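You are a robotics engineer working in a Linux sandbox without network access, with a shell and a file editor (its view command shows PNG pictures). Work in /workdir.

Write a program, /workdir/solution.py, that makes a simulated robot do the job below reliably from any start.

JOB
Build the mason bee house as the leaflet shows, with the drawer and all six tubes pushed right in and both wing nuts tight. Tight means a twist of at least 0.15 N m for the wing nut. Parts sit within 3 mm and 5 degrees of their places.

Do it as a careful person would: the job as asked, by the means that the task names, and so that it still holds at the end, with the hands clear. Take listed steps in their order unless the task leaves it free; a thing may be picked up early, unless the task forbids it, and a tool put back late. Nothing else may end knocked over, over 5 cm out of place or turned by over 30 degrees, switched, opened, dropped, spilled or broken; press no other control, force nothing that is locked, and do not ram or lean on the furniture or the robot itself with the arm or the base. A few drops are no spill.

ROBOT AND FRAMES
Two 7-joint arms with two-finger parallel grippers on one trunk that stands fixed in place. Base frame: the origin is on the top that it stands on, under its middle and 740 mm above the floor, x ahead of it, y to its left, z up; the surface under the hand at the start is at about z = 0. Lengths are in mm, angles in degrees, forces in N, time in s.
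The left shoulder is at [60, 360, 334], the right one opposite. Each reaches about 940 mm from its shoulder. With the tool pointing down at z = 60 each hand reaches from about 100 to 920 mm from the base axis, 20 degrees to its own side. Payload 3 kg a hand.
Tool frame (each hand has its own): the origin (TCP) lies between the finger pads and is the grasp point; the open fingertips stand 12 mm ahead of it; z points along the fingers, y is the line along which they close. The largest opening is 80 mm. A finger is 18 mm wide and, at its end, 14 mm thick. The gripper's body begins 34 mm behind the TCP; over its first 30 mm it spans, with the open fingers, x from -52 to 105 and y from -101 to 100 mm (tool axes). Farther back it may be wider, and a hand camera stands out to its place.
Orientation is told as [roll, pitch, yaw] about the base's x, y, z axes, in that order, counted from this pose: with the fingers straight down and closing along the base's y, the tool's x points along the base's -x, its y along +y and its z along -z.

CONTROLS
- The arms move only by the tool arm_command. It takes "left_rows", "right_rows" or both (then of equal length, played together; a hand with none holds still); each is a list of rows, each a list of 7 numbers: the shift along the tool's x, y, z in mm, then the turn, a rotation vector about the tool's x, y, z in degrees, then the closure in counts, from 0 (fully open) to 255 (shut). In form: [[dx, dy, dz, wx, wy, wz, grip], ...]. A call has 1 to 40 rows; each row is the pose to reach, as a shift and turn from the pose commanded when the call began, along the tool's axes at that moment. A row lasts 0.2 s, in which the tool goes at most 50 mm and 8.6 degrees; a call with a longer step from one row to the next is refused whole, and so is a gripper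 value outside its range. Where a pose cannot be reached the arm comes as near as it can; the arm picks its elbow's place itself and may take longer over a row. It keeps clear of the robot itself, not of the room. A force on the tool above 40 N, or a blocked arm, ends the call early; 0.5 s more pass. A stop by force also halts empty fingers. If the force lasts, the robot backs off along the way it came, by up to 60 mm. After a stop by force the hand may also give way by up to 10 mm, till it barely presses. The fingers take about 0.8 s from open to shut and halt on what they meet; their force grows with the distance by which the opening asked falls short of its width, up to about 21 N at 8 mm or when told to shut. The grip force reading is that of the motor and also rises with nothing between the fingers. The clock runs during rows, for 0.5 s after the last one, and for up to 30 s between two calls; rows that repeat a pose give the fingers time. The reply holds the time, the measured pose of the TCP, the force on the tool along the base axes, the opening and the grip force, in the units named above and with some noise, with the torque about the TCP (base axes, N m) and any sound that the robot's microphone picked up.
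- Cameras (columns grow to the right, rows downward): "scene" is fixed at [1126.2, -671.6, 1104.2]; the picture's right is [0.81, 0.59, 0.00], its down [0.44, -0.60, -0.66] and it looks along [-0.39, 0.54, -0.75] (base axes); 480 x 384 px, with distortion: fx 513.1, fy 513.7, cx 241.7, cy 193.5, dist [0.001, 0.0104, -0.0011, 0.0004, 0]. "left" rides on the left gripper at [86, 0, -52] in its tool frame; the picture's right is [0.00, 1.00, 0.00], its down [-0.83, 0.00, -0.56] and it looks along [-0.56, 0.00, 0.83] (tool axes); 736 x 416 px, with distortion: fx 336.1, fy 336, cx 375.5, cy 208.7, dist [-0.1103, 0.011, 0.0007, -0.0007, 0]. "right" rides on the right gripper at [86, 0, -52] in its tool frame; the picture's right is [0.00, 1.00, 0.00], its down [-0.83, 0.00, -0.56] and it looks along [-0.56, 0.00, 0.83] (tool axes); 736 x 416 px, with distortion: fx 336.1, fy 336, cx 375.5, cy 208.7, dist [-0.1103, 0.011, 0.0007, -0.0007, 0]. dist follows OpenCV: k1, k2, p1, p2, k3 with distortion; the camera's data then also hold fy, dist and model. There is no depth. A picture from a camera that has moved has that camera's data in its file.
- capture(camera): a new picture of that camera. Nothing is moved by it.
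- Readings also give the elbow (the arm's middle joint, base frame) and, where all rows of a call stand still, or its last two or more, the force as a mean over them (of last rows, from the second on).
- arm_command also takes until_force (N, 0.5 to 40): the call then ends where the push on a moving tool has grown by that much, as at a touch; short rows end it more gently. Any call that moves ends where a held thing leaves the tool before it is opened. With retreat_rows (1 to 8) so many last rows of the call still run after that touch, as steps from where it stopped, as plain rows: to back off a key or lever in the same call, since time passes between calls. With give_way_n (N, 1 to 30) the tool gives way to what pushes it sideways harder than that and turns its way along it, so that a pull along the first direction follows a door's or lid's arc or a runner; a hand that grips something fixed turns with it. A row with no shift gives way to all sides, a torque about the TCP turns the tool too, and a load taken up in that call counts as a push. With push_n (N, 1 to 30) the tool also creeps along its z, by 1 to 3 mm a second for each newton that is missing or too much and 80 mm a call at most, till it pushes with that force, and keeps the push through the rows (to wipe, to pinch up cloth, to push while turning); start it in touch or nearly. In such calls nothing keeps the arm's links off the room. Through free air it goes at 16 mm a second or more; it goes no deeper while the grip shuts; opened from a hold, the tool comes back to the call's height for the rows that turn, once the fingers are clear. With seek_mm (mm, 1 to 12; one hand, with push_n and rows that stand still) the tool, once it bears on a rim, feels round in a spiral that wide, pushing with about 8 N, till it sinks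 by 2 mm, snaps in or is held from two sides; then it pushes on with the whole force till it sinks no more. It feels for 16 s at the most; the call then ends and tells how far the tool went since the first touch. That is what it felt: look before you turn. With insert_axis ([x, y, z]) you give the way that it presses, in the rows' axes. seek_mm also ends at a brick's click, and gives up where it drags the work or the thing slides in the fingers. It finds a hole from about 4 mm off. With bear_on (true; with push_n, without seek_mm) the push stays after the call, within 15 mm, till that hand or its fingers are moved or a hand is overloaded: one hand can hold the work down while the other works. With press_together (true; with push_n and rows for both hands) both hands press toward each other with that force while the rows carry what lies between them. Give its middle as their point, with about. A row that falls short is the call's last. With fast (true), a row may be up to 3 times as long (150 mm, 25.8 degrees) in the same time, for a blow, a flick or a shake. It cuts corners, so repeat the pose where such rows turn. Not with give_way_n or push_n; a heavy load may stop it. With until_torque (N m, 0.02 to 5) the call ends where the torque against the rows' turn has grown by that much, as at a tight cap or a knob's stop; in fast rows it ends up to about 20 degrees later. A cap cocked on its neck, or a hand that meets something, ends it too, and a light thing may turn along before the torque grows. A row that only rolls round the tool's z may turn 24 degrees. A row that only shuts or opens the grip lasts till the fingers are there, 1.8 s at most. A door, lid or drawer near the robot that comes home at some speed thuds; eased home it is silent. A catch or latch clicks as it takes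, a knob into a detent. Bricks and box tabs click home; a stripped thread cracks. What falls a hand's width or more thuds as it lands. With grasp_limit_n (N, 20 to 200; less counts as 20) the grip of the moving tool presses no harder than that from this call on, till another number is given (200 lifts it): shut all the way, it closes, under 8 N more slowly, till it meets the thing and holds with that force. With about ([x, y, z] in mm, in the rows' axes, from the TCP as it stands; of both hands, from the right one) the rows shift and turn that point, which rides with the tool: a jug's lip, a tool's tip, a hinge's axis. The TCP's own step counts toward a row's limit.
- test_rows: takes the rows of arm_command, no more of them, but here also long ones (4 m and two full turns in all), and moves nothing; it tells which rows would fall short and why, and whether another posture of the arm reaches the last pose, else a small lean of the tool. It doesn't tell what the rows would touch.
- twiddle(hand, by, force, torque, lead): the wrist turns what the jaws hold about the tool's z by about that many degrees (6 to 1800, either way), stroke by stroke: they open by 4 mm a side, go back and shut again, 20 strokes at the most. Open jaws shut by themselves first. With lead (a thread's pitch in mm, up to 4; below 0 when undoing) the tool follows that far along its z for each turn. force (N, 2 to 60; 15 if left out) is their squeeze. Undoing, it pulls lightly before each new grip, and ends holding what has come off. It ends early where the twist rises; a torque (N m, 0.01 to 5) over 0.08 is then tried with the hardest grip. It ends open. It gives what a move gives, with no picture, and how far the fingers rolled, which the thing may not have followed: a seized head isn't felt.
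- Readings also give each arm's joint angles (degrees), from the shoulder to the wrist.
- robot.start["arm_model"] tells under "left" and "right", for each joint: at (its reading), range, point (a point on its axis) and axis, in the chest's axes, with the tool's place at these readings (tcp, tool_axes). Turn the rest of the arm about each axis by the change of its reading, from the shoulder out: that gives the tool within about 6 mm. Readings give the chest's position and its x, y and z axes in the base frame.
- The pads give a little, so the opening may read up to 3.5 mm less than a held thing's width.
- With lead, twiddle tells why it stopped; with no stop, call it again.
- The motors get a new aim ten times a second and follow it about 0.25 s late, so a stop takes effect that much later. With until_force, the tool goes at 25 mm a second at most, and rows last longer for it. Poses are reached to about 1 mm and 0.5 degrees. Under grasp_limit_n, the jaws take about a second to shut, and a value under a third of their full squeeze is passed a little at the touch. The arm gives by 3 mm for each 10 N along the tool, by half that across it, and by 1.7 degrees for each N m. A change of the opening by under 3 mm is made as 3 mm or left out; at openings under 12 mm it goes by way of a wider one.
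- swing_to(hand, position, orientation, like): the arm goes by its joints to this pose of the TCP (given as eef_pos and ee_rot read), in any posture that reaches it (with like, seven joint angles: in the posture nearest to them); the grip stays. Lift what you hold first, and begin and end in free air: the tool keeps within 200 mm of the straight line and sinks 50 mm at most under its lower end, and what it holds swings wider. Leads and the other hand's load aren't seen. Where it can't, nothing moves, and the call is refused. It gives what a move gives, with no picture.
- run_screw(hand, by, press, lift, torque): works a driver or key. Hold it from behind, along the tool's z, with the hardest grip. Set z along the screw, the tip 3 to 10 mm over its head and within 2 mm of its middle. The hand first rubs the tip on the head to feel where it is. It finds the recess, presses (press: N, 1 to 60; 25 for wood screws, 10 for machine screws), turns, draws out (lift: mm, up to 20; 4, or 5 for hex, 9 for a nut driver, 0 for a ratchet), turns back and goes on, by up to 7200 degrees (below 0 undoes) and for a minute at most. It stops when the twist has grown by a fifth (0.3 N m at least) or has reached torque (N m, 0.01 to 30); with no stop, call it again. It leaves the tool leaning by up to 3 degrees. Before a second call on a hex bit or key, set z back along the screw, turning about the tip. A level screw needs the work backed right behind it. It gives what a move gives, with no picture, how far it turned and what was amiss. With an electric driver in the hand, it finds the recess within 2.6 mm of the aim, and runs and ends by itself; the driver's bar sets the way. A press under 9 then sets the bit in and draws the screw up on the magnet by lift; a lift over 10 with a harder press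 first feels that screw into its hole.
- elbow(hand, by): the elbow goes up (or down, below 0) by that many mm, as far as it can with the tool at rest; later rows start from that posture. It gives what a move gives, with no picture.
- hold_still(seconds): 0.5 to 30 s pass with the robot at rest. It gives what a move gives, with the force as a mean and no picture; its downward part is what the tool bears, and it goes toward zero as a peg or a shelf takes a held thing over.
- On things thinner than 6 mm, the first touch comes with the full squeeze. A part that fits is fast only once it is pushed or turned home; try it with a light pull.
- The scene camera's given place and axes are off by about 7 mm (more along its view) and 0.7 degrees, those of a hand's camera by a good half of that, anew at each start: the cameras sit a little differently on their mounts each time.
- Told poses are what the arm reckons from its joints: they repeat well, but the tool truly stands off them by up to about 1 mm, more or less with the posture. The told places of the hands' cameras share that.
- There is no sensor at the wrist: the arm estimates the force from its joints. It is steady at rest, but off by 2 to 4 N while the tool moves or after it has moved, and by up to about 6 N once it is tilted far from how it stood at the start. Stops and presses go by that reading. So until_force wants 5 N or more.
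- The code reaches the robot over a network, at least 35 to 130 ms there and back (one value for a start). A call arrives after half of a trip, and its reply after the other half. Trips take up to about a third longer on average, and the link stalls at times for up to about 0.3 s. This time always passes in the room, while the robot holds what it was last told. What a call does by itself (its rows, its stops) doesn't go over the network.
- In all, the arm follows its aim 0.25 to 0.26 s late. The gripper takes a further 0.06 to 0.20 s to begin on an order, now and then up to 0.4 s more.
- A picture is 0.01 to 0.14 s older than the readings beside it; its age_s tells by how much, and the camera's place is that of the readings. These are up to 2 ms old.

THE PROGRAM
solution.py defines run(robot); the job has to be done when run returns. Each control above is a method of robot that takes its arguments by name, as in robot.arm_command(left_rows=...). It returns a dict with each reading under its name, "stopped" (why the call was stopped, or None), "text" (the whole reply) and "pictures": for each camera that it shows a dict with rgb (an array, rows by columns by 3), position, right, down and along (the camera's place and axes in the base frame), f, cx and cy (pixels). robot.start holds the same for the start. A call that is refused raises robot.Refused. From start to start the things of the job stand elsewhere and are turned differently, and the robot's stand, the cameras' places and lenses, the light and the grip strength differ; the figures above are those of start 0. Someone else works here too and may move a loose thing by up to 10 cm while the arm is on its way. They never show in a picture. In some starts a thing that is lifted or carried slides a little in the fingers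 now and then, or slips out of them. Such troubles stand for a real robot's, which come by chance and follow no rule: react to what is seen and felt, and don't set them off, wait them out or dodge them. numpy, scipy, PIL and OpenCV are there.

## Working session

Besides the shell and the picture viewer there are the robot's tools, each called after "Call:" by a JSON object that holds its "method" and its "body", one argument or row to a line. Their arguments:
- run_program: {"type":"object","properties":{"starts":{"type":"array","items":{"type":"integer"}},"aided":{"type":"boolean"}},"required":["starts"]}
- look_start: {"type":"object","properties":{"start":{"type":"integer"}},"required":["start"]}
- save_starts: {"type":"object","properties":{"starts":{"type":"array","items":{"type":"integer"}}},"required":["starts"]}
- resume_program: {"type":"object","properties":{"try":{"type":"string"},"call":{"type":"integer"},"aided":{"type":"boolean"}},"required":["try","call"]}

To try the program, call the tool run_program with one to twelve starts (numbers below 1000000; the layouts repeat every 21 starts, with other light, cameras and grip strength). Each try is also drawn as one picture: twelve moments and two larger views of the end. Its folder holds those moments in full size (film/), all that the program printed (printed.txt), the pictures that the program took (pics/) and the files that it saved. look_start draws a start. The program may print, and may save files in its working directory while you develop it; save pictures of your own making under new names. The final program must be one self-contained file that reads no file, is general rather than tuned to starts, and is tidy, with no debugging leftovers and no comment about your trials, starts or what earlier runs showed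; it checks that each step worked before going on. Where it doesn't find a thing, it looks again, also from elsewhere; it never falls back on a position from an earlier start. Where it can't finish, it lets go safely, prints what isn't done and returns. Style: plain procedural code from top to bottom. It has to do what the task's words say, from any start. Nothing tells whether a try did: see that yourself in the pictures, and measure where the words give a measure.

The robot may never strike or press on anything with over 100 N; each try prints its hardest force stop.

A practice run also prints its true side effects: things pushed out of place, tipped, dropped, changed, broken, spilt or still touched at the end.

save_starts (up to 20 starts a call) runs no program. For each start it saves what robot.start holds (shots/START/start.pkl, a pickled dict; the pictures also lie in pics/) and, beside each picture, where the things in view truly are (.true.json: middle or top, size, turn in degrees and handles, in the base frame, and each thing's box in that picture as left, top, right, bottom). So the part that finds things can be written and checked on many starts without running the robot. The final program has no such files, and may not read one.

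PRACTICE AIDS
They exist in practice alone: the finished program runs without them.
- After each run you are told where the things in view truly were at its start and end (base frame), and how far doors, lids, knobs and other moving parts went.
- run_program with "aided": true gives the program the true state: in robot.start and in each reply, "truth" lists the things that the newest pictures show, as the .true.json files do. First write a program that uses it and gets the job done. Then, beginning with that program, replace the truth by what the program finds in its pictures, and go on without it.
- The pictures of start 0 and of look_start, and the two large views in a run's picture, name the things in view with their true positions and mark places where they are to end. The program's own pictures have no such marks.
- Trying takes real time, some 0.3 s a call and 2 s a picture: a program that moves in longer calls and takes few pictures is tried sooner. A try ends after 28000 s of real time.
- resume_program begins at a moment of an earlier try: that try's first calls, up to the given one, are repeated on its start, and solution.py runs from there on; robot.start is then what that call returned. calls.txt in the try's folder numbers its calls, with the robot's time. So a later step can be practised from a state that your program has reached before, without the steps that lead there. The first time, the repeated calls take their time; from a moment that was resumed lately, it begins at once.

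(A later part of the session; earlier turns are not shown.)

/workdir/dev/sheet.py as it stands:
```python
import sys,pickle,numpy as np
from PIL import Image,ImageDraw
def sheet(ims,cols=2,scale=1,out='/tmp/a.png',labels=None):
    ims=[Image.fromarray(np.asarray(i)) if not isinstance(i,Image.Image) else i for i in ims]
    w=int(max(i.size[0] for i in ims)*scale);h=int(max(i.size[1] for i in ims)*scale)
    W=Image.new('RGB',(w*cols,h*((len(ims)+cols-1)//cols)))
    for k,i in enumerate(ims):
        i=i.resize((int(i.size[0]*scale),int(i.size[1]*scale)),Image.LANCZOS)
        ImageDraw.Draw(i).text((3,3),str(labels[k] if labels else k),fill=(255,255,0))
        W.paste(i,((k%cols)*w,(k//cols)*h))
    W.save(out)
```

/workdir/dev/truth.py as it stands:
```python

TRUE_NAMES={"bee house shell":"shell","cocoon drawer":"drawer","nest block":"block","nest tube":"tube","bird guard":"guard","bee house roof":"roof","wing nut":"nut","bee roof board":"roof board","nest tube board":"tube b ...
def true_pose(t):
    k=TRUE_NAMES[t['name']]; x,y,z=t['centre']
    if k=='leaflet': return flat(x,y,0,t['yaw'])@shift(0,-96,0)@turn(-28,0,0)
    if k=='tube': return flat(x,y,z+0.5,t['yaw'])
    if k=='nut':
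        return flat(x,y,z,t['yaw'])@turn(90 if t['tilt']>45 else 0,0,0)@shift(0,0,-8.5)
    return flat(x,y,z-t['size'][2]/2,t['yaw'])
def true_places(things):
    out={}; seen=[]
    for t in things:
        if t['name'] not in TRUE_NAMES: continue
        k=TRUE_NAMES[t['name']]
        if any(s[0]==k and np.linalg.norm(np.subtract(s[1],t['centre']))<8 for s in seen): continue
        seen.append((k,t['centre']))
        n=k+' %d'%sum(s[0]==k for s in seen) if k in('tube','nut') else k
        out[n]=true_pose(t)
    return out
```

```bash
cd /workdir && cat src/d_find.py; cat dev/hooks.py dev/main.py dev/build.sh dev/rep.sh dev/ed.py
```

```text
# ---------------------------------------------------------------- finding things
# A thing is sought by its level edges and its colours, in plans that the pictures give of these levels.

CELL = 2.5
ORANGE, PALE, BROWN = (0.38, -0.44), (0.22, -0.3), (0.27, -0.3)      # log(red / green), log(blue / green)
GREEN, YELLOW, BLUE = (-0.39, -0.3), (0.23, -1.15), (-0.25, 0.16)


def patch(xs, ys, z):
    return np.array([(x, y, z) for x in xs for y in ys], float)


# kind -> height of its origin at rest, the turn after which it looks the same, levels of its edges, its colours
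LOOKS = {
    "shell": (0, 360, (135,), [(ORANGE, patch((-70, 70), range(-70, 80, 20), 135)),
                               (ORANGE, patch(range(-50, 51, 20), (76,), 135))]),
    "roof": (8, 180, (10, 25.5), [(GREEN, patch((-80, -40, 40, 80), (-85, -40, 40, 85), 10))]),
    "block": (7, 180, (66, 83.2), [(PALE, patch((-52, -25, 25, 52), (-42, -15, 15, 42), 66))]),
    "drawer": (7, 360, (23.8, 25.6), [(YELLOW, patch(range(-50, 51, 10), (-26.5,), 25.6)),
                                      (PALE, patch(range(-50, 51, 20), (46,), 23.8))]),
    "guard": (8, 180, (87,), [(GREEN, patch(range(-60, 61, 8), (0,), 87))]),
    "tube": (22.5, 180, (0,), [(BROWN, patch((-2, 2), range(-55, 56, 10), 0))]),
    "tube board": (0, 180, (7.5,), [(BLUE, patch((-95, -30, 30, 95), (-145, -70, 0, 70, 145), 7.5))]),
    "roof board": (0, 180, (7.5,), [(BLUE, patch((-110, -40, 40, 110), (-150, -70, 0, 70, 150), 7.5))]),
    "leaflet": (0, 360, (0, 87.4, 167.8), [(GREEN, patch((80, 100, 120), (13, 23, 33), 44))]),
}
RECLINED = turn(-28, 0, 0)


def table_tint(views):
    """The tint of the brighter, nearly white part of what the views show of the work area."""
    spots = patch(range(250, 600, 8), range(-450, 450, 8), 0)
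    tints = []
    for view in views:
        pixels = project(view, spots)
        pixels = pixels[None, in_picture(view, pixels)]
        tint, light = sample(view["tint"], pixels)[0], sample(view["light"], pixels)[0, :, 1]
        plain = np.abs(tint).max(1) < 0.27
        tints.append(tint[plain & (light > np.median(light[plain]))])
    return np.median(np.vstack(tints), 0)


def free_pixels(view, names=(), grow=2):
    """Where the picture shows neither the fingers, nor what they hold, nor the named things."""
    mask = np.full(view["light"].shape[:2], 255, np.uint8)
    covers = [(view["tool"], finger_boxes(view["gap"]))] + [(PLACE[n], shape_of(n)["solid"]) for n in names]
    if view["hand"] in HELD:
        name, grasp = HELD[view["hand"]]
        covers.append((view["tool"] @ grasp, shape_of(name)["solid"]))
    for pose, boxes in covers:
        for box in boxes:
            pixels = project(view, apply(pose, skin([box + [-grow, grow]], 40)))
            cv2.fillConvexPoly(mask, cv2.convexHull(pixels.astype(np.int32)), 0)
    return (cv2.erode(mask, np.ones((5, 5)), borderValue=0) > 0).astype(np.float32)


def plan_grid(centre, reach):
    steps = [np.arange(-int(r / CELL), int(r / CELL) + 1) * CELL + c for c, r in zip(centre, reach)]
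    return np.stack(np.meshgrid(*steps, [0.0], indexing="ij"), -1)[:, :, 0]


def plan_of(views, masks, grid, height, measure):
    """The mean over the views of what a measure gives on a level, seen from above."""
    total, count = 0, 0.3
    for view, mask in zip(views, masks):
        pixels = project(view, grid + (0, 0, height))
        shown = sample(mask, pixels)[..., None]
        total, count = total + shown * measure(view, pixels), count + shown
    return (total / count).astype(np.float32)


def edge_measure(view, pixels):
    """The edges' strength and direction, the latter as twice their angle."""
    plan = np.log(sample(view["light"], pixels))
    a, b = (cv2.Sobel(plan, cv2.CV_32F, *axis) / 2 for axis in ((0, 1), (1, 0)))
    size = np.sqrt((a * a + b * b).sum(2)) + 1e-6
    doubled = np.dstack([(b * b - a * a).sum(2), -2 * (a * b).sum(2)])
    return doubled * (np.minimum(size / 0.2, 1) / size ** 2)[..., None]


def likeness(tint, colour):
    return np.exp(-0.5 * ((tint - colour) ** 2).sum(-1) / (0.05 + 0.16 * np.linalg.norm(colour)) ** 2)


def candidates(views, name, centre, reach, count, rest=None):
    """The likeliest poses of a thing that stands within reach of a centre, best first."""
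    kind = kind_of(name)
    usual, period, levels, colours = LOOKS[kind]
    rest = usual if rest is None else rest
    stance = RECLINED if kind == "leaflet" else np.eye(4)
    points, ways = own_edges(SHAPES[kind], apply(inverse(stance), (0, 0, 1e4)))
    points, ways = apply(stance, points), ways @ stance[:3, :3].T
    level = np.abs(points[:, 2:] - levels)
    chosen = ((level.min(1) < 0.3) & (np.abs(ways[:, 2]) < 0.1)).nonzero()[0]
    chosen = chosen[np.linspace(0, len(chosen) - 1, 70).astype(int)]
    points, level = points[chosen], level[chosen].argmin(1)
    angles = np.degrees(np.arctan2(ways[chosen, 1], ways[chosen, 0]))
    rim = int(np.linalg.norm(points[:, :2], axis=1).max() / CELL) + 3
    grid = plan_grid(centre, np.add(reach, rim * CELL))
    house = ("shell", *FITTED) if name in ("shell", *FITTED) else ()
    covers = [n for n in PLACE if n != name and n not in BOARDS + TUBES + NUTS + house]
    masks = [free_pixels(view, covers, -2) for view in views]
    edges = []
    for height in levels:
        field = cv2.GaussianBlur(plan_of(views, masks, grid, rest + height, edge_measure), (0, 0), 0.8)
        edges.append([field @ np.float32([np.cos(a), np.sin(a)]) for a in np.radians(np.arange(0, 360, 20))])
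    paints = [plan_of(views, masks, grid, rest + spots[0, 2],
                      lambda v, pixels: likeness(sample(v["tint"], pixels) - WHITE[v["hand"]], colour)[..., None])[..., 0]
              for colour, spots in colours]
    rows, columns = np.array(grid.shape[:2]) - 2 * rim
    best, best_yaw = np.full((rows, columns), -9, np.float32), np.zeros((rows, columns))
    painted = np.vstack([spots for _, spots in colours])
    for yaw in range(0, period, 3):
        layers = [[edges[k][int(round((a + yaw) / 10)) % 18] for k, a in zip(level, angles)],
                  [paint for paint, (_, spots) in zip(paints, colours) for _ in spots]]
        score = 0
        for weight, plans, spots in zip((1, 0.5), layers, (points, painted)):
            votes = np.zeros((rows, columns), np.float32)
            for plan, (i, j) in zip(plans, np.round(apply(turn(0, 0, yaw), spots)[:, :2] / CELL).astype(int) + rim):
                votes += plan[i:i + rows, j:j + columns]
            score = score + weight * votes / len(spots)
        best_yaw[score > best] = yaw
        best = np.maximum(best, score)
    found = []
    for _ in range(count):
        i, j = np.unravel_index(best.argmax(), best.shape)
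        found.append((flat(*grid[i + rim, j + rim, :2], rest, best_yaw[i, j]) @ stance, best[i, j]))
        best[max(i - 5, 0):i + 6, max(j - 5, 0):j + 6] = -9
    return found


def clutter(view, mask):
    """Where the picture has sharp edges of all directions close together, apart from those of the boards."""
    mask = mask.copy()
    for name in BOARDS:
        rims = apply(PLACE[name], box_edges(shape_of(name)["boxes"], 2)[0])
        for x, y in project(view, rims).astype(int):
            cv2.circle(mask, (x, y), 2, 0, -1)
    a, b = (cv2.Sobel(np.log(view["light"]), cv2.CV_32F, *axis) / 2 for axis in ((1, 0), (0, 1)))
    size = np.sqrt((a * a + b * b).sum(2)) + 1e-6
    weight = mask * np.clip((size - 0.06) / 0.2, 0, 1) / size ** 2
    width = view["focus"][0] * 7 / camera_of(view)[2, 3]
    xx, xy, yy = (cv2.GaussianBlur(part.sum(2) * weight, (0, 0), width) for part in (a * a, a * b, b * b))
    return (xx + yy - np.hypot(xx - yy, 2 * xy)) * width / 6


def nut_spots(views, centre, reach, count):
    """Places where something small lies on the table or a board, the most striking first."""
    grid = plan_grid(centre, reach)
    masks = [free_pixels(view, [n for n in PLACE if n not in BOARDS], 3) for view in views]
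    for view, mask in zip(views, masks):
        view["clutter"] = clutter(view, mask)
    score = plan_of(views, masks, grid, 10, lambda v, pixels: np.sqrt(sample(v["clutter"], pixels).clip(0))[..., None])
    score = cv2.GaussianBlur(score, (0, 0), 1)
    near = [(np.abs(apply(inverse(PLACE[name]), grid)[..., :2]) < shape_of(name)["high"][:2] + 130).all(2)
            for name in BOARDS]
    score[~(near[0] | near[1])] = 0
    for hand in HANDS:
        score[np.linalg.norm(grid[..., :2] - ROBOT[hand]["points"][0, :2], axis=2) < 150] = 0
    spots = []
    for _ in range(count):
        i, j = np.unravel_index(score.argmax(), score.shape)
        spots.append(grid[i, j] + (0, 0, ground_at(grid[i, j])))
        score[np.linalg.norm(grid - grid[i, j], axis=2) < 24] = 0
    return spots


def hole_darkness(views, pose):
    """How much darker the block's holes are than the wood between them, if it has this pose."""
    darkness = []
    for view in views:
        sight = apply(inverse(pose), camera_of(view)[:3, 3]) - (0, -50, 33)
        spots = [project(view, apply(pose, np.add(HOLES, (aside, 0, 0)))) for aside in (0, 15)]
        shown = sample(free_pixels(view, [n for n in PLACE if n != "block" and n not in BOARDS], -3), spots[0][None])[0] > 0.5
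        if -sight[1] > 0.12 * np.linalg.norm(sight) and shown.sum() > 2:
            hole, wood = (sample(view["light"], pixels[None, shown]).mean() for pixels in spots)
            darkness.append(np.log(wood / hole))
    return np.median(darkness) if darkness else None


def ground_at(spot):
    """The height of the table or the board at a spot."""
    on = [(np.abs(apply(inverse(PLACE[name]), spot)[..., :2]) < shape_of(name)["high"][:2]).all(-1) for name in BOARDS]
    return 8.0 * (on[0] | on[1])


def resting(views, name, pose):
    """Fits a thing's pose. If it lies level at a height where things rest, it is taken to be exactly there."""
    if name in TUBES:
        racked = "rack" not in PLACE or (np.abs(apply(inverse(PLACE["rack"]), pose[:3, 3])[:2] + (0, 88)) < (92, 30)).all()
        return fit(views, name, flat(*pose[:2, 3], 22.5 if racked else ground_at(pose[:3, 3]) + 6.5, yaw_of(pose)))
    pose, score = fit(views, name, pose, FREEDOM.get(name, LOOSE))
    for height in (0, 8):
        if lean_of(pose) < 1.5 and abs(pose[2, 3] - height) < 3.5:
            return fit(views, name, flat(*pose[:2, 3], height, yaw_of(pose)), reaches=(3, 2))
    return pose, score


def find(views, name, centre, reach):
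    """Looks for a thing in the views and notes its pose. Tells whether it was found."""
    fits = []
    starts = candidates(views, name, centre, reach, 12 if name in TUBES else 3) if views else []
    if views and name in TUBES and SLOTS:
        starts += candidates(views, name, centre, reach, 8, rest=11)
    for pose, _ in starts:
        pose, score = resting(views, name, pose)
        twins = [apply(inverse(PLACE[n]), pose[:3, 3]) for n in TUBES if name in TUBES and n != name and n in PLACE]
        if all((np.abs(twin) > (10, 100, 20)).any() for twin in twins):
            fits.append((score, pose))
    score, pose = max(fits, key=lambda entry: entry[0], default=(0, None))
    if score < 0.55:
        return False
    if name == "block":
        front, back = hole_darkness(views, pose), hole_darkness(views, pose @ turn(0, 0, 180))
        if front is None and back is None:
            return False
        if (0.1 if front is None else front) < (0.1 if back is None else back):
            pose = resting(views, name, pose @ turn(0, 0, 180))[0]
    put(name, pose)
    return True


def laid(height, roll, pitch):
    return shift(0, 0, height) @ turn(0, roll, 0) @ turn(pitch, 0, 0) @ shift(0, 0, -8.5)


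LYING = laid(6.9, 0, 90)
# How a nut can rest: upright, on its hub, rolled onto a wing or tipped onto both.
# With each go the turn after which it looks the same and its freedom.
STANCES = ([(np.eye(4), 180, (2, 2, 1, 0.3, 0.3, 8))]
           + [(laid(6.9, roll, 90), 360, (2, 0.7, 2, 1, 8, 2)) for roll in (0, -18, 18)]
           + [(laid(6.1, 0, 123), 360, (2, 1, 2, 2, 6, 4))])


def nut_scores(views, name, pose, offsets):
    """How well a nut's outline meets the pictures' edges, for each of some shifts of a pose."""
    total = np.zeros(len(offsets))
    for view in views:
        points, ways = shown_edges(view, name, pose)
        if len(points):
            pixels = project(view, points)
            angles = 2 * np.arctan2(*(project(view, points + ways) - pixels).T[::-1])
            moved = project(view, points.mean(0) + offsets) - project(view, points.mean(0))
            blur = 0.7 if apart(camera_of(view), pose)[0] > 160 else 1.1
            met = sample(edge_field(view, blur), pixels + moved[:, None]) * np.c_[np.cos(angles), np.sin(angles)]
            total += met.sum((1, 2)) / max(len(points), 115)
    return total / len(views)


def nut_at(views, name, spot, reach, rises=(0,)):
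    """Tells whether a nut shows near a spot, or some heights above it, and notes its pose.

    One that doesn't stand is noted as lying level on its hub. A faint match counts only where the nut was seen before.
    """
    steps = np.linspace(-reach, reach, min(2 * reach + 1, 101))
    offsets = np.vstack([patch(steps, steps, z) for z in rises])
    for twin in set(NUTS) & set(PLACE) - {name}:
        offsets = offsets[np.linalg.norm(spot + offsets - middle_of(twin), axis=1) > 16]
    if spot[2] < 20:
        grounds = [ground_at(spot + offsets + (x, y, 0)) for x in (-9, 9) for y in (-9, 9)]
        offsets = np.vstack([offsets[(np.min(grounds, 0) <= z) & (np.max(grounds, 0) >= z)] + (0, 0, z - spot[2])
                             for z in (0, 8)])
    fits = []
    for stance, period, freedom in STANCES:
        starts = []
        for yaw in range(0, period, 10):
            scores = nut_scores(views, name, flat(*spot, yaw) @ stance, offsets)
            starts.append((scores.max(), flat(*spot + offsets[scores.argmax()], yaw) @ stance))
        for _, start in sorted(starts, key=lambda entry: -entry[0])[:3]:
            pose = adjust(views, {name: start}, freedom, (3, 2, 2))[name]
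            fits.append((nut_scores(views, name, pose, np.zeros((1, 3)))[0] * agreement(views, name, pose), pose))
    score, pose = max(fits, key=lambda entry: entry[0])
    upright = lean_of(pose) < 45
    x, y, z = apply(pose, (0, 0, 8.5)) - (0, 0, 8.5 if upright else 6.9)
    yaw = yaw_of(pose) if upright else np.degrees(np.arctan2(pose[0, 2], -pose[1, 2]))
    pose = flat(x, y, z if z > 20 else 8 * (z > 4), yaw) @ (np.eye(4) if upright else LYING)
    if score > 0.19:
        put(name, pose)
    return score > 0.1 and name in PLACE and apart(pose, PLACE[name])[0] < 3.5

import pickle, time, glob, json, os
LOG=[]
_make_view=make_view
def make_view(hand,picture,tool,gap):
    LOG.append(dict(hand=hand,picture={k:v for k,v in picture.items() if k!='rgb'},png=cv2.imencode('.png',picture['rgb'])[1],tool=tool,gap=gap,place={k:v.copy() for k,v in PLACE.items()},held=dict(HELD),mount=dict(MOUNT),white=dict(WHITE),fitted=dict(FITTED),t=ROBOT['now']['time_s'],joints={k:joints_of(k) for k in HANDS}))
    v=_make_view(hand,picture,tool,gap); v['id']=len(LOG)-1
    return v
STATES={}; CALLS=[0]
class Counting:
    def __init__(s,r): s.r=r; s.Refused=r.Refused
    def __getattr__(s,k):
        f=getattr(s.r,k)
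        def g(**a):
            CALLS[0]+=1
            try: return f(**a)
            except s.Refused as e: REFUSED[0]=str(e)[:300]; raise
        return g
def mark(tag):
    STATES[round(ROBOT['now']['time_s'],1)]=pickle.dumps((tag,GRIP,MOUNT,WHITE,PLACE,HELD,FITTED,HOLDING,TAKEN,SLOTS,{h:ROBOT[h] for h in HANDS},CALLS[0]))
    print(f"MARK {tag} call={CALLS[0]} t={ROBOT['now']['time_s']}")
def dump():
    for l in LOG:
        if 'rgb' in l['picture']:
            l['picture']=dict(l['picture']); l['png']=cv2.imencode('.png',l['picture'].pop('rgb'))[1]
    pickle.dump(LOG,open('log.pkl','wb')); pickle.dump(STATES,open('states.pkl','wb'))
def begin0(robot):
    ROBOT.update(robot=Counting(robot),now=robot.start)
    t=round(robot.start['time_s'],1)
    if t>1:
        for f in sorted(glob.glob('/workdir/runs/*/states.pkl'))[::-1]:
            S=pickle.load(open(f,'rb')); k=[k for k in S if abs(k-t)<0.6]
            if k:
                tag,*ds,slots,arms,CALLS[0]=pickle.loads(S[k[0]]); SLOTS.extend(slots)
                for a,b in zip((GRIP,MOUNT,WHITE,PLACE,HELD,FITTED,HOLDING,TAKEN),ds): a.update(b)
                ROBOT.update(arms); print('resumed',tag,f); return tag
        print('NO STATE',t); raise SystemExit
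    for h in HANDS: ROBOT[h]=read_arm(robot.start,h); ROBOT[h]['parked']=solve(h,PARKED[h]); GRIP[h]=0; MOUNT[h]=np.eye(4)
def show(p): return f"({p[0,3]:.1f},{p[1,3]:.1f},{p[2,3]:.1f}|{' '.join(f'{a:.1f}' for a in Rotation.from_matrix(p[:3,:3]).as_euler('xyz',degrees=True))})"
def brief(h,tag=''):
    r=ROBOT['now']
    print(tag,r[h+'_eef_pos'],r[h+'_ee_rot'],'F',r[h+'_ft_force'],'T',r[h+'_wrist_torque'],'gap',r[h+'_finger_gap'],[l[:260] for l in r['text'].split('\n') if l and not l.startswith(('left','right','chest','time','stops so'))])
_order=order; MOVES=open('moves.txt','w'); REFUSED=['']
def order(control,**a):
    ok=_order(control,**a)
    if control!='hold_still':
        h=a.get('hand') or ('left' if 'left_rows' in a else 'right'); r=ROBOT['now']
        MOVES.write(f"c{CALLS[0]} {control[:5]} {h[0]} {ok} {r[h+'_eef_pos']} {r[h+'_ee_rot']} q{np.round(r[h+'_joint angles']).astype(int).tolist()} F{r[h+'_ft_force']} g{r[h+'_finger_gap']} {np.round(a['like']).astype(int).tolist() if 'like' in a else ''} {[l[:200] for l in r['text'].split(chr(10)) if l and not l.startswith(('left','right','chest','time','stops so'))] if ok is not None else REFUSED[0]}\n"); MOVES.flush()
    if not ok:
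        h=a.get('hand') or ('left' if 'left_rows' in a else 'right'); r=ROBOT['now']
        print(f"  STOP c{CALLS[0]} {h} {r[h+'_eef_pos']} F{r[h+'_ft_force']}",str(r['stopped']).split('):')[-1][:34])
    return ok
def _wrap_fit(f,held):
    def g(view,*a):
        get=lambda: HELD[view['hand']][1] if held else PLACE[a[0]]
        b=get().copy(); ok=f(view,*a); n=HELD[view['hand']][0] if held else a[0]
        print(f"  v{view['id']} {'held ' if held else ''}{n} {'' if ok else 'LOST'}{show(inverse(b)@get())} {agreement([view],n,view['tool']@get() if held else get()):.2f}")
        return ok
    return g
still_there=_wrap_fit(still_there,False); still_held=_wrap_fit(still_held,True)
def _trace(name,only_fail=False):
    f=globals()[name]
    def g(*a,**k):
        r=f(*a,**k)
        if not only_fail or not r: print(f"{name}({','.join(x for x in a if isinstance(x,str))}) -> {bool(r)} c{CALLS[0]}")
        return r
    globals()[name]=g
for _n in ('find_again','move','press_down','enter','set_on','turn_down','seen_on','turn_on','fell_in','stand_up'): _trace(_n)
_nut_at=nut_at
def nut_at(views,name,spot,reach,*a,**k):
    ok=_nut_at(views,name,spot,reach,*a,**k)
    print(f"  v{views[0]['id']}-{views[-1]['id']} {name} r{reach}",f"{show(PLACE[name])} {nut_scores(views,name,PLACE[name],np.zeros((1,3)))[0]:.2f} {agreement(views,name,PLACE[name]):.2f}" if ok else f'NONE {np.round(spot)}')
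    return ok
for _n in ('take','travel','find','survey','check_house','arrange','line_up','bring','all_home'): _trace(_n,True)
_steady=steady
def steady(h,*a):
    _steady(h,*a); print('steady',h,h in HOLDING,f"c{CALLS[0]}")
_put_back=put_back
def put_back(h):
    if h in HELD: print('put_back',h,HELD[h][0],f"c{CALLS[0]}")
    _put_back(h)
import traceback
_roll=roll
def roll(hand,angle,step=12,**o):
    ok=_roll(hand,angle,step,**o); r=ROBOT['now']
    if GRIP[hand]==255: print(f"   roll {angle:.0f} {'' if ok else 'STOP'} z{r[hand+'_eef_pos'][2]} T{twist_of(hand):.2f} gap {gap_of(hand)}",[l[:80] for l in r['text'].split('\n') if 'sound' in l] or '')
    return ok
def _val(name):
    f=globals()[name]
    def g(*a,**k):
        r=f(*a,**k); print(f"{name}({','.join(x for x in a if isinstance(x,str))}) = {r if r is None else round(float(r),1)} c{CALLS[0]}"); return r
    globals()[name]=g
_val('short_of_home')
_val('push_in')
_pb=plan_backing
def plan_backing(h,p,*a):
    r=_pb(h,p,*a)
    if len(a)==1: print('backing',h,r is not None and show(inverse(PLACE['shell'])@r))
    return r
_holds=holds
def holds(h):
    n=HELD.get(h); r=_holds(h)
    if n and not r: print('DROPPED',n[0],show(PLACE[n[0]]),CALLS[0])
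    return r
_plan_place=plan_place
def plan_place(name,need):
    t=time.process_time(); r=_plan_place(name,need); print(f"plan_place {name} {show(PLACE[name])} ->",r and f"{show(r[0])} {r[1]} lift {r[3]}",'%.0fs'%(time.process_time()-t)); return r
import sys
class Tee:
    def __init__(s): s.f=open('full.txt','w'); s.o=sys.stdout
    def write(s,t): s.f.write(t); s.f.flush()
    def flush(s): pass
def run(robot):
    tee=sys.stdout=Tee(); t0=time.process_time()
    parts = ["drawer", "block", *TUBES, "guard", "roof", *NUTS]
    try:
        tag=begin0(robot)
        if tag and tag!='survey': parts=parts[parts.index(tag)+1:]
        if tag or survey():
            if not tag: mark('survey')
            while parts and step(parts[0]):
                mark(parts.pop(0))
        for hand in HANDS:
            release(hand); put_back(hand)
        for hand in HANDS: park(hand)
    except Exception:
        e=traceback.format_exc(); print(e); tee.o.write(e[-400:])
    finally:
        sys.stdout=tee.o; dump()
    print("Not done: " + ", ".join(parts) if parts else "built.", 'cpu %.0f'%(time.process_time()-t0))
#!/bin/bash
# usage: build.sh [tail files]
cd /workdir; cat src/[a-z]_*.py "$@" > solution.py; python3 -c "import ast;ast.parse(open('solution.py').read())"
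#!/bin/bash
# usage: rep.sh run  -> one-line-per-event summary
for d in /workdir/runs/$1_start*; do echo "== $(basename $d) $(tail -n 1 $d/printed.txt)"; grep -n "Traceback\|Error\|plan_place.*None\|STOP\|False\|DROP\|LOST\|NONE\|put_back" $d/full.txt | grep -v "roll \|put_back(left) -> False c[0-9]*$\|put_back(right) -> False c[0-9]*$" | cut -c1-${2:-110} | head -n ${3:-14}; grep -h "leant\|thud\|crack" $d/moves.txt | sed 's/\[.*g[0-9.]* //' | cut -c1-140 | head -n 4; done
def sub(p,a,b):
    s=open(p).read(); assert s.count(a)==1,(p,a[:60],s.count(a)); open(p,'w').write(s.replace(a,b))
def cut(p,a,b,new=''):
    s=open(p).read(); i=s.index(a); j=s.index(b,i) if b else len(s); open(p,'w').write(s[:i]+new+s[j:]); return s[i:j]
A,B,C,D,P,F,G,H,Z=['/workdir/src/'+n+'.py' for n in 'a_base b_arm c_eye d_find e_plan f_look g_hand h_nuts z_run'.split()]
```

```bash
cd /workdir && for s in 135 138 140; do echo "=== $s"; awk '/MARK guard/{f=1} f' runs/042_start$s/full.txt | grep -v "   roll" | cut -c1-150 | head -n 75; done
```

```text
=== 135
MARK guard call=643 t=905.6
plan_place nut 1 (410.8,-192.9,14.9|90.0 0.0 -97.5) -> (429.6,-206.3,14.9|90.0 0.0 -67.8) right lift 7 2s
  v100-100 nut 1 r7 (406.1,-194.8,6.9|90.0 0.0 -97.8) 0.25 0.42
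  v100 nut 1 (2.4,-8.0,4.3|0.0 -0.3 -0.0) 0.42
take(right,nut 1) -> False c649
move(nut 1,right) -> False c649
  v101-102 nut 1 r25 (410.5,-192.7,14.9|90.0 0.0 -97.9) 0.36 0.60
find_again(nut 1) -> True c658
plan_place nut 1 (410.5,-192.7,14.9|90.0 0.0 -97.9) -> (429.6,-206.3,14.9|90.0 0.0 -68.1) right lift 7 2s
  v103-103 nut 1 r7 (406.0,-195.0,6.9|90.0 0.0 -98.1) 0.20 0.34
  v103 nut 1 (2.9,-8.0,4.1|0.0 -0.3 -0.0) 0.34
take(right,nut 1) -> False c664
move(nut 1,right) -> False c664
  v104-105 nut 1 r25 (410.5,-192.7,14.9|90.0 0.0 -97.9) 0.39 0.59
find_again(nut 1) -> True c673
plan_place nut 1 (410.5,-192.7,14.9|90.0 0.0 -97.9) -> (429.6,-206.3,14.9|90.0 0.0 -68.1) right lift 7 2s
  v106-106 nut 1 r7 (405.7,-194.8,6.9|90.0 0.0 -98.2) 0.21 0.38
  v106 nut 1 (2.7,-8.0,4.4|0.0 -0.3 -0.0) 0.38
take(right,nut 1) -> False c679
move(nut 1,right) -> False c679
  v107-108 nut 1 r25 (410.3,-192.8,14.9|90.0 0.0 -98.9) 0.38 0.62
find_again(nut 1) -> True c688
arrange(nut 1) -> False c688
plan_place nut 2 (485.4,-173.8,14.9|90.0 0.0 -21.9) -> (480.6,-206.5,14.9|90.0 0.0 -22.1) right lift 7 2s
  v109-109 nut 2 r7 (485.9,-174.1,14.9|90.0 -0.0 -22.0) 0.38 0.63
  v109 nut 2 (0.5,0.0,0.2|0.0 -0.1 -0.0) 0.63
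  STOP c701 right [485.1, -185.1, 22.7] F[1.2, -0.8, 0.4]  the force on the tool changed by 
take(right,nut 2) -> False c704
move(nut 2,right) -> False c704
  v110-111 nut 2 r25 NONE [ 483. -182.    8.]
  v115-116 nut 2 r14 NONE [ 578. -172.    8.]
  v117-118 nut 2 r14 NONE [ 653. -172.    8.]
  v119-120 nut 2 r14 NONE [ 580. -200.    8.]
  v133-134 nut 2 r14 (399.7,-189.1,14.9|90.0 0.0 -96.4) 0.49 0.62
find_again(nut 2) -> True c797
plan_place nut 2 (399.7,-189.1,14.9|90.0 0.0 -96.4) -> (412.5,-240.2,14.9|90.0 0.0 -6.6) right lift 30 2s
  v135-135 nut 2 r7 NONE [ 391. -188.    8.]
  v135 nut 2 LOST(0.0,0.0,0.0|0.0 0.0 0.0) 0.46
take(right,nut 2) -> False c803
move(nut 2,right) -> False c803
  v136-137 nut 2 r25 NONE [ 391. -188.    8.]
  v141-142 nut 2 r14 NONE [ 381. -171.    0.]
  v143-144 nut 2 r14 (471.1,-154.1,0.0|0.0 0.0 8.5) 0.56 0.77
find_again(nut 2) -> True c835
plan_place nut 2 (471.1,-154.1,0.0|0.0 0.0 8.5) -> None 1s
arrange(nut 2) -> False c835
  v145 shell (-0.0,-0.1,-0.0|0.0 -0.0 0.0) 0.77
  v146 roof (0.8,-0.5,-0.1|0.0 0.5 -0.1) 0.90
  v147 held roof (1.1,-0.2,0.3|0.0 -0.4 -0.1) 0.88
  v148 held roof (0.0,-0.0,-0.0|-0.0 -0.0 -0.0) 0.80
  v149 held roof (0.0,-0.0,-0.0|-0.0 0.0 0.0) 0.82
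  v150 held roof (0.0,0.1,-0.0|-0.0 0.0 0.0) 0.79
enter(left,roof) -> True c878
short_of_home(roof) = 2.7 c882
MARK roof call=882 t=1287.5
  v152-153 nut 1 r25 (399.7,-189.2,14.9|90.0 0.0 -97.7) 0.36 0.56
find_again(nut 1) -> True c893
plan_place nut 1 (399.7,-189.2,14.9|90.0 0.0 -97.7) -> (429.6,-206.3,14.9|90.0 0.0 -68.0) right lift 7 3s
  v154-154 nut 1 r7 (399.8,-189.6,14.9|90.0 0.0 -96.6) 0.21 0.62
  v154 nut 1 (0.3,0.0,-0.1|0.0 1.1 0.0) 0.62
  STOP c905 right [392.0, -193.0, 22.8] F[1.6, 1.9, 0.7]  the force on the tool changed by 
  v155-155 nut 1 r7 (429.5,-206.4,14.9|90.0 0.0 -67.7) 0.23 0.51
  v155 nut 1 (0.1,0.0,0.1|0.0 0.3 0.0) 0.51
move(nut 1,right) -> True c913
  v156-156 nut 1 r7 (429.4,-205.7,14.9|90.0 0.0 -68.2) 0.36 0.50
  v156 nut 1 (-0.8,0.0,-0.1|0.0 -0.5 -0.0) 0.50
  STOP c927 right [415.5, -211.6, 21.6] F[-0.1, 0.7, 2.3]  the force on the tool changed by 
  v157 roof (-0.5,-0.1,0.1|0.2 -0.3 -0.7) 0.73
  STOP c941 right [436.9, -145.7, 162.0] F[1.2, 1.1, 2.1]  the force on the tool changed by 
stand_up(nut 1) -> False c943
  v158-159 nut 1 r25 (440.7,-139.6,146.7|0.0 0.0 130.4) 0.60 0.85
find_again(nut 1) -> True c951
  v160-160 nut 1 r7 (441.3,-140.7,145.6|0.0 0.0 130.7) 0.61 0.93
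  v160 nut 1 (-1.2,0.2,-1.1|0.0 0.0 0.3) 0.93
  v161 held nut 1 (-0.1,-0.5,0.3|0.0 0.0 -0.1) 0.88
=== 138
MARK guard call=585 t=855.6
plan_place nut 1 (449.7,-98.4,14.9|90.0 0.0 -122.5) -> (441.8,-106.6,14.9|90.0 0.0 -62.6) right lift 7 2s
  v92-92 nut 1 r7 (448.9,-100.6,14.9|90.0 0.0 -123.5) 0.26 0.47
  v92 nut 1 (2.4,0.0,-0.5|0.0 -0.9 -0.0) 0.47
  STOP c599 right [442.8, -96.4, 20.0] F[1.5, -0.7, 1.3]  the force on the tool changed by 
  v93-93 nut 1 r7 (441.5,-107.2,14.9|90.0 0.0 -63.8) 0.26 0.55
  v93 nut 1 (0.3,0.0,0.5|0.0 -1.2 -0.0) 0.55
move(nut 1,right) -> True c607
plan_place nut 2 (519.7,-59.3,6.9|90.0 0.0 118.2) -> (526.8,-106.8,14.9|90.0 0.0 28.2) right lift 16 4s
  v94-94 nut 2 r7 (519.4,-60.0,6.9|90.0 0.0 119.2) 0.46 0.83
  v94 nut 2 (-0.5,0.0,-0.5|0.0 1.0 0.0) 0.83
  STOP c621 right [529.5, -62.5, 22.3] F[-0.7, 1.0, 2.5]  the force on the tool changed by 
  STOP c623 right [528.3, -62.4, 41.3] F[0.7, 0.5, 0.8]  the held thing left the tool; the
  v95-95 nut 2 r7 NONE [ 531. -114.    8.]
  v95 nut 2 LOST(0.0,0.0,0.0|0.0 0.0 0.0) 0.00
move(nut 2,right) -> False c629
  v96-97 nut 2 r25 NONE [ 531. -114.    8.]
  v101-102 nut 2 r14 (543.6,-64.4,0.0|0.0 0.0 14.3) 0.30 0.67
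find_again(nut 2) -> True c657
plan_place nut 2 (543.6,-64.4,0.0|0.0 0.0 14.3) -> None 1s
arrange(nut 2) -> False c657
  v103 shell (-0.1,-0.3,-0.0|-0.0 -0.0 -0.1) 0.79
  v104 roof (0.5,-0.1,0.7|0.1 0.4 -0.0) 0.92
  STOP c676 left [441.6, 285.0, 63.3] F[0.0, 1.2, -0.4]  the held thing left the tool; the
DROPPED roof (442.1,284.7,8.0|0.0 0.0 89.1) 677
fell_in(left,roof) -> False c677
find_again(roof) -> True c687
  v108 shell (-0.2,0.3,-0.2|0.0 0.0 0.1) 0.80
  v109 roof (0.8,-0.0,0.9|0.1 0.4 -0.1) 0.95
  v110 held roof (0.1,0.3,0.3|-0.1 -0.3 0.0) 0.84
  v111 held roof (-0.2,0.1,-4.3|-0.0 0.6 0.0) 0.80
  v112 held roof (0.0,-0.0,-0.0|-0.0 0.0 -0.0) 0.79
  v113 held roof (0.0,0.1,0.0|-0.0 -0.0 0.0) 0.80
enter(left,roof) -> True c729
short_of_home(roof) = 1.8 c733
MARK roof call=733 t=1092.6
  v115-116 nut 1 r25 (441.2,-106.5,14.9|90.0 0.0 -61.5) 0.48 0.53
find_again(nut 1) -> True c742
  v117-117 nut 1 r7 (440.9,-107.0,14.9|90.0 0.0 -62.4) 0.33 0.48
  v117 nut 1 (0.2,0.0,0.5|0.0 -0.9 -0.0) 0.48
  STOP c754 right [428.1, -114.1, 21.6] F[1.5, 0.9, -0.8]  the force on the tool changed by 
  STOP c758 right [373.0, -195.9, 65.4] F[-0.7, 2.6, 0.3]  the held thing left the tool; the
travel(right) -> False c758
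put_back right nut 1 c758
DROPPED nut 1 (383.8,-198.6,0.0|0.0 0.0 -104.5) 759
stand_up(nut 1) -> False c759
  v118-119 nut 1 r25 NONE [ 384. -199.    0.]
  v123-124 nut 1 r14 (412.6,-253.6,14.9|90.0 0.0 -16.3) 0.43 0.48
find_again(nut 1) -> True c783
  v125-125 nut 1 r7 (412.6,-253.0,14.9|90.0 0.0 -16.9) 0.35 0.39
  v125 nut 1 (-0.2,0.0,-0.5|0.0 -0.6 -0.0) 0.39
  STOP c795 right [409.1, -265.4, 20.2] F[-0.3, 0.8, -1.1]  the force on the tool changed by 
  v126 roof (-0.4,-0.8,0.3|0.0 0.2 0.1) 0.89
stand_up(nut 1) -> False c811
  v127-128 nut 1 r25 (434.6,-13.3,146.6|0.0 0.0 2.7) 0.62 0.90
find_again(nut 1) -> True c818
  v129-129 nut 1 r7 (433.7,-13.4,145.7|0.0 0.0 2.7) 0.48 0.81
  v129 nut 1 (-0.9,-0.0,-0.8|0.0 0.0 -0.1) 0.81
  v130 held nut 1 (-0.0,0.4,0.5|-0.0 0.0 -0.2) 0.78
  v130 roof (-0.0,0.0,-0.2|0.1 0.6 -0.3) 0.75
  STOP c838 left [570.6, 127.2, 161.2] F[0.0, 1.0, 3.3]  the force on the tool changed by 
steady left True c839
  v131 held nut 1 (-0.0,-0.0,-0.0|0.0 0.0 0.3) 0.68
  v131 roof (-0.1,0.3,-0.1|-0.1 -0.1 -0.1) 0.61
  STOP c854 right [430.1, 54.7, 168.2] F[2.2, 0.3, 0.6]  the force on the tool changed by 
  STOP c855 right [426.6, 53.9, 164.8] F[2.6, 1.4, -2.1]  it sank and bears again, or is he
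set_on(right) -> True c857
  v132-133 nut 1 r3 (428.5,53.4,152.4|0.0 0.0 20.6) 0.50 0.75
seen_on(right,nut 1) -> True c863
  STOP c893 right [428.4, 54.2, 163.7] F[0.6, 1.0, -0.9]  the torque grew by the amount ask
  STOP c947 right [428.0, 54.5, 161.4] F[-0.4, 3.6, 0.2]  the torque grew by the amount ask
  v134-135 nut 1 r3 (427.5,54.6,146.7|0.0 0.0 -2.4) 0.55 0.77
seen_on(right,nut 1) -> True c955
turn_down(right,nut 1) -> True c955
  v136 roof (-1.6,-0.5,0.5|-0.3 0.1 -1.3) 0.90
=== 140
MARK guard call=587 t=848.5
plan_place nut 1 (337.3,-80.9,6.9|90.0 0.0 -107.3) -> (429.9,-123.7,14.9|90.0 -0.0 -77.4) right lift 16 2s
  v89-89 nut 1 r7 (337.6,-80.8,6.9|90.0 0.0 -107.3) 0.40 0.67
  v89 nut 1 (-0.2,0.0,-0.2|0.0 -0.0 -0.0) 0.67
  STOP c600 right [330.8, -78.6, 25.9] F[-0.9, 0.7, 0.3]  the arm was blocked; the commande
take(right,nut 1) -> False c601
move(nut 1,right) -> False c601
  v90-91 nut 1 r25 (337.2,-81.0,6.9|90.0 0.0 -109.0) 0.46 0.65
find_again(nut 1) -> True c612
plan_place nut 1 (337.2,-81.0,6.9|90.0 0.0 -109.0) -> (412.9,-123.7,14.9|90.0 0.0 -19.1) right lift 16 3s
  v92-92 nut 1 r7 (337.8,-80.7,6.9|90.0 0.0 -106.4) 0.39 0.68
  v92 nut 1 (-0.5,-0.0,-0.5|0.0 2.5 0.0) 0.68
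  STOP c624 right [330.4, -79.1, 19.0] F[-1.3, -0.2, 0.7]  the arm was blocked; the commande
take(right,nut 1) -> False c625
move(nut 1,right) -> False c625
  v93-94 nut 1 r25 (337.5,-80.9,6.9|90.0 0.0 -108.6) 0.47 0.62
find_again(nut 1) -> True c636
plan_place nut 1 (337.5,-80.9,6.9|90.0 0.0 -108.6) -> (429.9,-123.7,14.9|90.0 0.0 -78.7) left lift 16 3s
  v95-95 nut 1 r7 (338.0,-81.0,6.9|90.0 0.0 -107.3) 0.46 0.75
  v95 nut 1 (-0.1,0.0,-0.5|0.0 1.4 0.0) 0.75
  STOP c650 left [331.4, -79.0, 12.4] F[-1.1, -0.3, 0.5]  the force on the tool changed by 
  v96-96 nut 1 r7 (430.8,-123.9,14.9|90.0 0.0 -80.3) 0.33 0.56
  v96 nut 1 (0.4,0.0,-0.8|0.0 -1.6 -0.0) 0.56
move(nut 1,left) -> True c658
arrange(nut 1) -> False c658
plan_place nut 2 (523.8,-75.2,14.9|90.0 0.0 -73.3) -> (532.0,-106.9,14.9|90.0 0.0 -13.5) right lift 7 3s
  v97-97 nut 2 r7 (523.8,-75.2,14.9|90.0 0.0 -73.3) 0.16 0.30
  v97 nut 2 (0.0,0.0,0.0|0.0 0.0 0.0) 0.30
  STOP c672 right [515.3, -80.8, 22.7] F[-1.1, -0.9, 1.8]  the force on the tool changed by 
  v98-98 nut 2 r7 (527.7,-106.7,14.9|90.0 0.0 -19.8) 0.19 0.35
  v98 nut 2 (-4.2,0.0,0.8|0.0 -6.4 -0.0) 0.35
move(nut 2,right) -> True c680
  v99 shell (-0.0,0.1,0.0|-0.0 0.0 -0.1) 0.71
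  v100 roof (0.6,-0.4,0.4|0.0 0.5 -0.1) 0.87
  v101 held roof (0.6,-0.1,0.3|0.0 -0.2 0.2) 0.83
  v102 held roof (0.0,-0.1,-0.0|-0.1 -0.0 0.0) 0.80
  v103 held roof (-0.0,0.0,0.0|-0.0 0.0 -0.0) 0.79
  v104 held roof (-0.0,0.1,-0.0|-0.0 0.0 -0.0) 0.79
enter(left,roof) -> True c723
short_of_home(roof) = 1.4 c727
MARK roof call=727 t=1080.6
  v106-107 nut 1 r25 (430.6,-123.3,14.9|90.0 0.0 -77.8) 0.45 0.50
find_again(nut 1) -> True c735
  v108-108 nut 1 r7 (430.6,-123.2,14.9|90.0 0.0 -77.5) 0.35 0.49
  v108 nut 1 (-0.1,0.0,-0.0|0.0 0.2 0.0) 0.49
  STOP c749 right [416.8, -126.2, 21.5] F[-1.2, -0.2, 1.8]  the force on the tool changed by 
  v109 roof (-1.0,0.2,0.2|0.0 0.3 0.5) 0.76
stand_up(nut 1) -> False c765
  v110-111 nut 1 r25 (441.5,-28.7,147.3|0.0 0.0 163.2) 0.65 0.75
find_again(nut 1) -> True c772
  v112-112 nut 1 r7 (442.0,-29.1,146.5|0.0 0.0 162.6) 0.53 0.95
  v112 nut 1 (-0.7,0.3,-0.8|0.0 0.0 -0.7) 0.95
  v113 held nut 1 (-0.1,-0.1,0.1|0.0 0.0 0.1) 0.71
  v113 roof (-0.4,-0.1,0.1|-0.0 0.1 -0.1) 0.73
  STOP c792 left [574.5, 113.3, 161.5] F[-0.1, 0.1, -0.1]  the force on the tool changed by 
steady left True c793
  v114 held nut 1 (-0.1,-0.0,-0.1|0.0 0.0 0.1) 0.84
  v114 roof (0.3,0.5,0.1|-0.1 -0.1 0.0) 0.71
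  STOP c808 right [436.0, 37.0, 169.0] F[-1.3, -0.6, 0.6]  the force on the tool changed by 
  STOP c809 right [434.2, 36.8, 166.1] F[-1.1, -0.5, 1.7]  it sank and bears again, or is he
set_on(right) -> True c811
  v115-116 nut 1 r3 (434.5,36.6,152.3|0.0 0.0 -1.5) 0.50 0.77
seen_on(right,nut 1) -> True c817
  STOP c895 right [435.1, 36.1, 162.3] F[-2.0, -1.0, 1.2]  the torque grew by the amount ask
  v117-118 nut 1 r3 (434.5,37.1,147.0|0.0 0.0 137.5) 0.49 0.80
seen_on(right,nut 1) -> True c907
turn_down(right,nut 1) -> True c907
  v119 roof (1.5,0.1,0.1|0.1 0.4 -0.4) 0.84
MARK nut 1 call=913 t=1405.8
  v120-121 nut 2 r25 (529.2,-107.4,14.9|90.0 0.0 -21.2) 0.34 0.47
find_again(nut 2) -> True c923
  v122-122 nut 2 r7 (529.2,-107.4,14.9|90.0 0.0 -22.0) 0.40 0.54
  v122 nut 2 (-0.0,0.0,-0.0|0.0 -0.8 -0.0) 0.54
  STOP c937 right [524.8, -118.7, 20.3] F[-0.6, 0.0, 0.7]  the force on the tool changed by 
  STOP c941 right [410.7, -37.2, 254.2] F[0.2, -1.6, -1.4]  the held thing left the tool; the
```

```bash
cd /workdir && cat dev/o_moves.py; cat dev/lib.py; ls runs/042_start140 runs/042_start140/film | head -n 40
```

```text
exec(open('/workdir/dev/lib.py').read())
import re,os
for d in sorted(glob.glob('/workdir/runs/04[02]_start*')):
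    T=open(d+'/full.txt').read().split('\n'); L=pickle.load(open(d+'/log.pkl','rb')); M=open(d+'/moves.txt').read().split('\n')
    for k,l in enumerate(T):
        if not l.startswith('plan_place nut') or 'None' in l: continue
        name=l[11:16]; seg=[]
        for m in T[k+1:k+9]:
            seg.append(m)
            if m.startswith('move('): break
        vs=[m for m in seg if re.match(r'  v\d+ nut',m)]; st=[m for m in seg if 'STOP' in m]
        if not vs: continue
        i=int(re.match(r'  v(\d+)',vs[0]).group(1)); g=inverse(L[i]['place'][name])@raised(L[i]['tool'],-55)
        t=L[i]['tool']; p=L[i]['place'][name]
        rel=wrap(np.degrees(np.arctan2(t[1,1],t[0,1]))-yaw_of(p)-90); lean=np.degrees(np.arccos(-t[2,2]))
        c=int(re.search(r'c(\d+)',seg[-1]).group(1)); gaps=[re.search(r' g([\d.]+)',m).group(1) for m in M if m and c-9<=int(m[1:].split()[0])<=c]
        gp=min(map(float,gaps)) if gaps else None
        print(os.path.basename(d)[9:],'up' if lean_of(p)<45 else 'ly',f'rel {rel:5.0f} lean {lean:3.0f} z {t[2,3]-55-8*(p[2,3]>7.5):4.0f} gap {gp}',vs[-1].split(name)[1][:38] if len(vs)>1 else '-',seg[-1][-12:])
import sys,pickle,glob,json,time
sys.path.insert(0,'/workdir/dev')
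from sheet import sheet
for f in sorted(glob.glob('/workdir/src/[a-z]_*.py')): exec(compile(open(f).read(),f,'exec'))
def load(run):
    L=pickle.load(open(f'/workdir/runs/{run}/log.pkl','rb'))
    for l in L:
        l['picture']['rgb']=cv2.imdecode(l['png'],1)
    return L
def views_of(L):
    out=[]
    for l in L:
        v=make_view(l['hand'],l['picture'],l['tool'],l['gap']); v['rgb']=l['picture']['rgb']; out.append(v)
    return out
for h in HANDS: MOUNT[h]=np.eye(4)
def show(p): return f"({p[0,3]:.1f},{p[1,3]:.1f},{p[2,3]:.1f}|{' '.join(f'{a:.1f}' for a in Rotation.from_matrix(p[:3,:3]).as_euler('xyz',degrees=True))})"
exec(open('/workdir/dev/truth.py').read())
def truth(start):
    th=[]
    for f in glob.glob(f'/workdir/shots/{start%21}/pics/*.true.json'): th+=json.load(open(f))['things']
    return true_places(th)
def draw(v,poses,scale=1,crop=None,col=(255,0,255)):
    im=cv2.resize(v['rgb'],None,fx=scale,fy=scale,interpolation=cv2.INTER_CUBIC) if scale!=1 else v['rgb'].copy()
    for n,p in poses.items():
        pts,_=shown_edges(v,n,p)
        for x,y in (project(v,pts)+0.5)*scale-0.5:
            cv2.circle(im,(int(round(x)),int(round(y))),0 if scale<2 else 1,col,-1)
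    if crop is not None:
        x,y,w,h=[int(c*scale) for c in crop]; x=max(0,min(x,im.shape[1]-w)); y=max(0,min(y,im.shape[0]-h)); im=im[y:y+h,x:x+w]
    return im
def setup(start):
    st=pickle.load(open(f'/workdir/shots/{start}/start.pkl','rb'))
    ROBOT['now']=dict(st); PLACE.clear(); FITTED.clear(); HELD.clear()
    for h,s in zip(HANDS,(1,-1)):
        ROBOT[h]=read_arm(st,h); ROBOT[h]['parked']=ROBOT['now'][h+'_joint angles']=solve(h,PARKED[h])
    PLACE.update(truth(start))
    PLACE.setdefault('leaflet',flat(280,0,0,90)@RECLINED)
    if 'tube board' not in PLACE:
        c=np.mean([middle_of(n) for n in TUBES],0); PLACE['tube board']=flat(*c[:2],0,yaw_of(PLACE['tube 1']))@shift(0,88,0)
    PLACE['rack']=PLACE['tube board']
def ctx(l):
    PLACE.clear(); PLACE.update(l['place']); HELD.clear(); HELD.update(l['held']); MOUNT.update(l['mount']); WHITE.update(l['white']); FITTED.clear(); FITTED.update(l['fitted'])
def overlay(L,i,names=None,**k):
    l=L[i]; ctx(l); v=views_of([l])[0]; P={n:p for n,p in PLACE.items() if n not in BOARDS+('leaflet','rack') and (names is None or n in names)}
    if l['hand'] in HELD: n,g=HELD[l['hand']]; P[n]=l['tool']@g
    return draw(v,P,**k)
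def state(run,i):
    """log + arms of a run, with the state at view i"""
    L=load(run); st=pickle.loads(list(pickle.load(open(f'/workdir/runs/{run}/states.pkl','rb')).values())[0])
    setup(0); ROBOT.update(st[-2]); ctx(L[i]); h=L[i]['hand']
    for k in HANDS: ROBOT['now'][k+'_joint angles']=ROBOT[k]['parked']
    ROBOT['now'][h+'_joint angles']=solve(h,L[i]['tool'],spare=0); ROBOT['now'][h+'_finger_gap']=L[i]['gap']
    return L
runs/042_start140:
calls.txt
film
film.png
full.txt
log.pkl
moves.txt
pics
printed.txt
solution.py
states.pkl

runs/042_start140/film:
00_0s.png
01_77s.png
02_132s.png
03_211s.png
04_331s.png
05_508s.png
06_773s.png
07_957s.png
08_1181s.png
09_1455s.png
10_1790s.png
11_2189s.png
```

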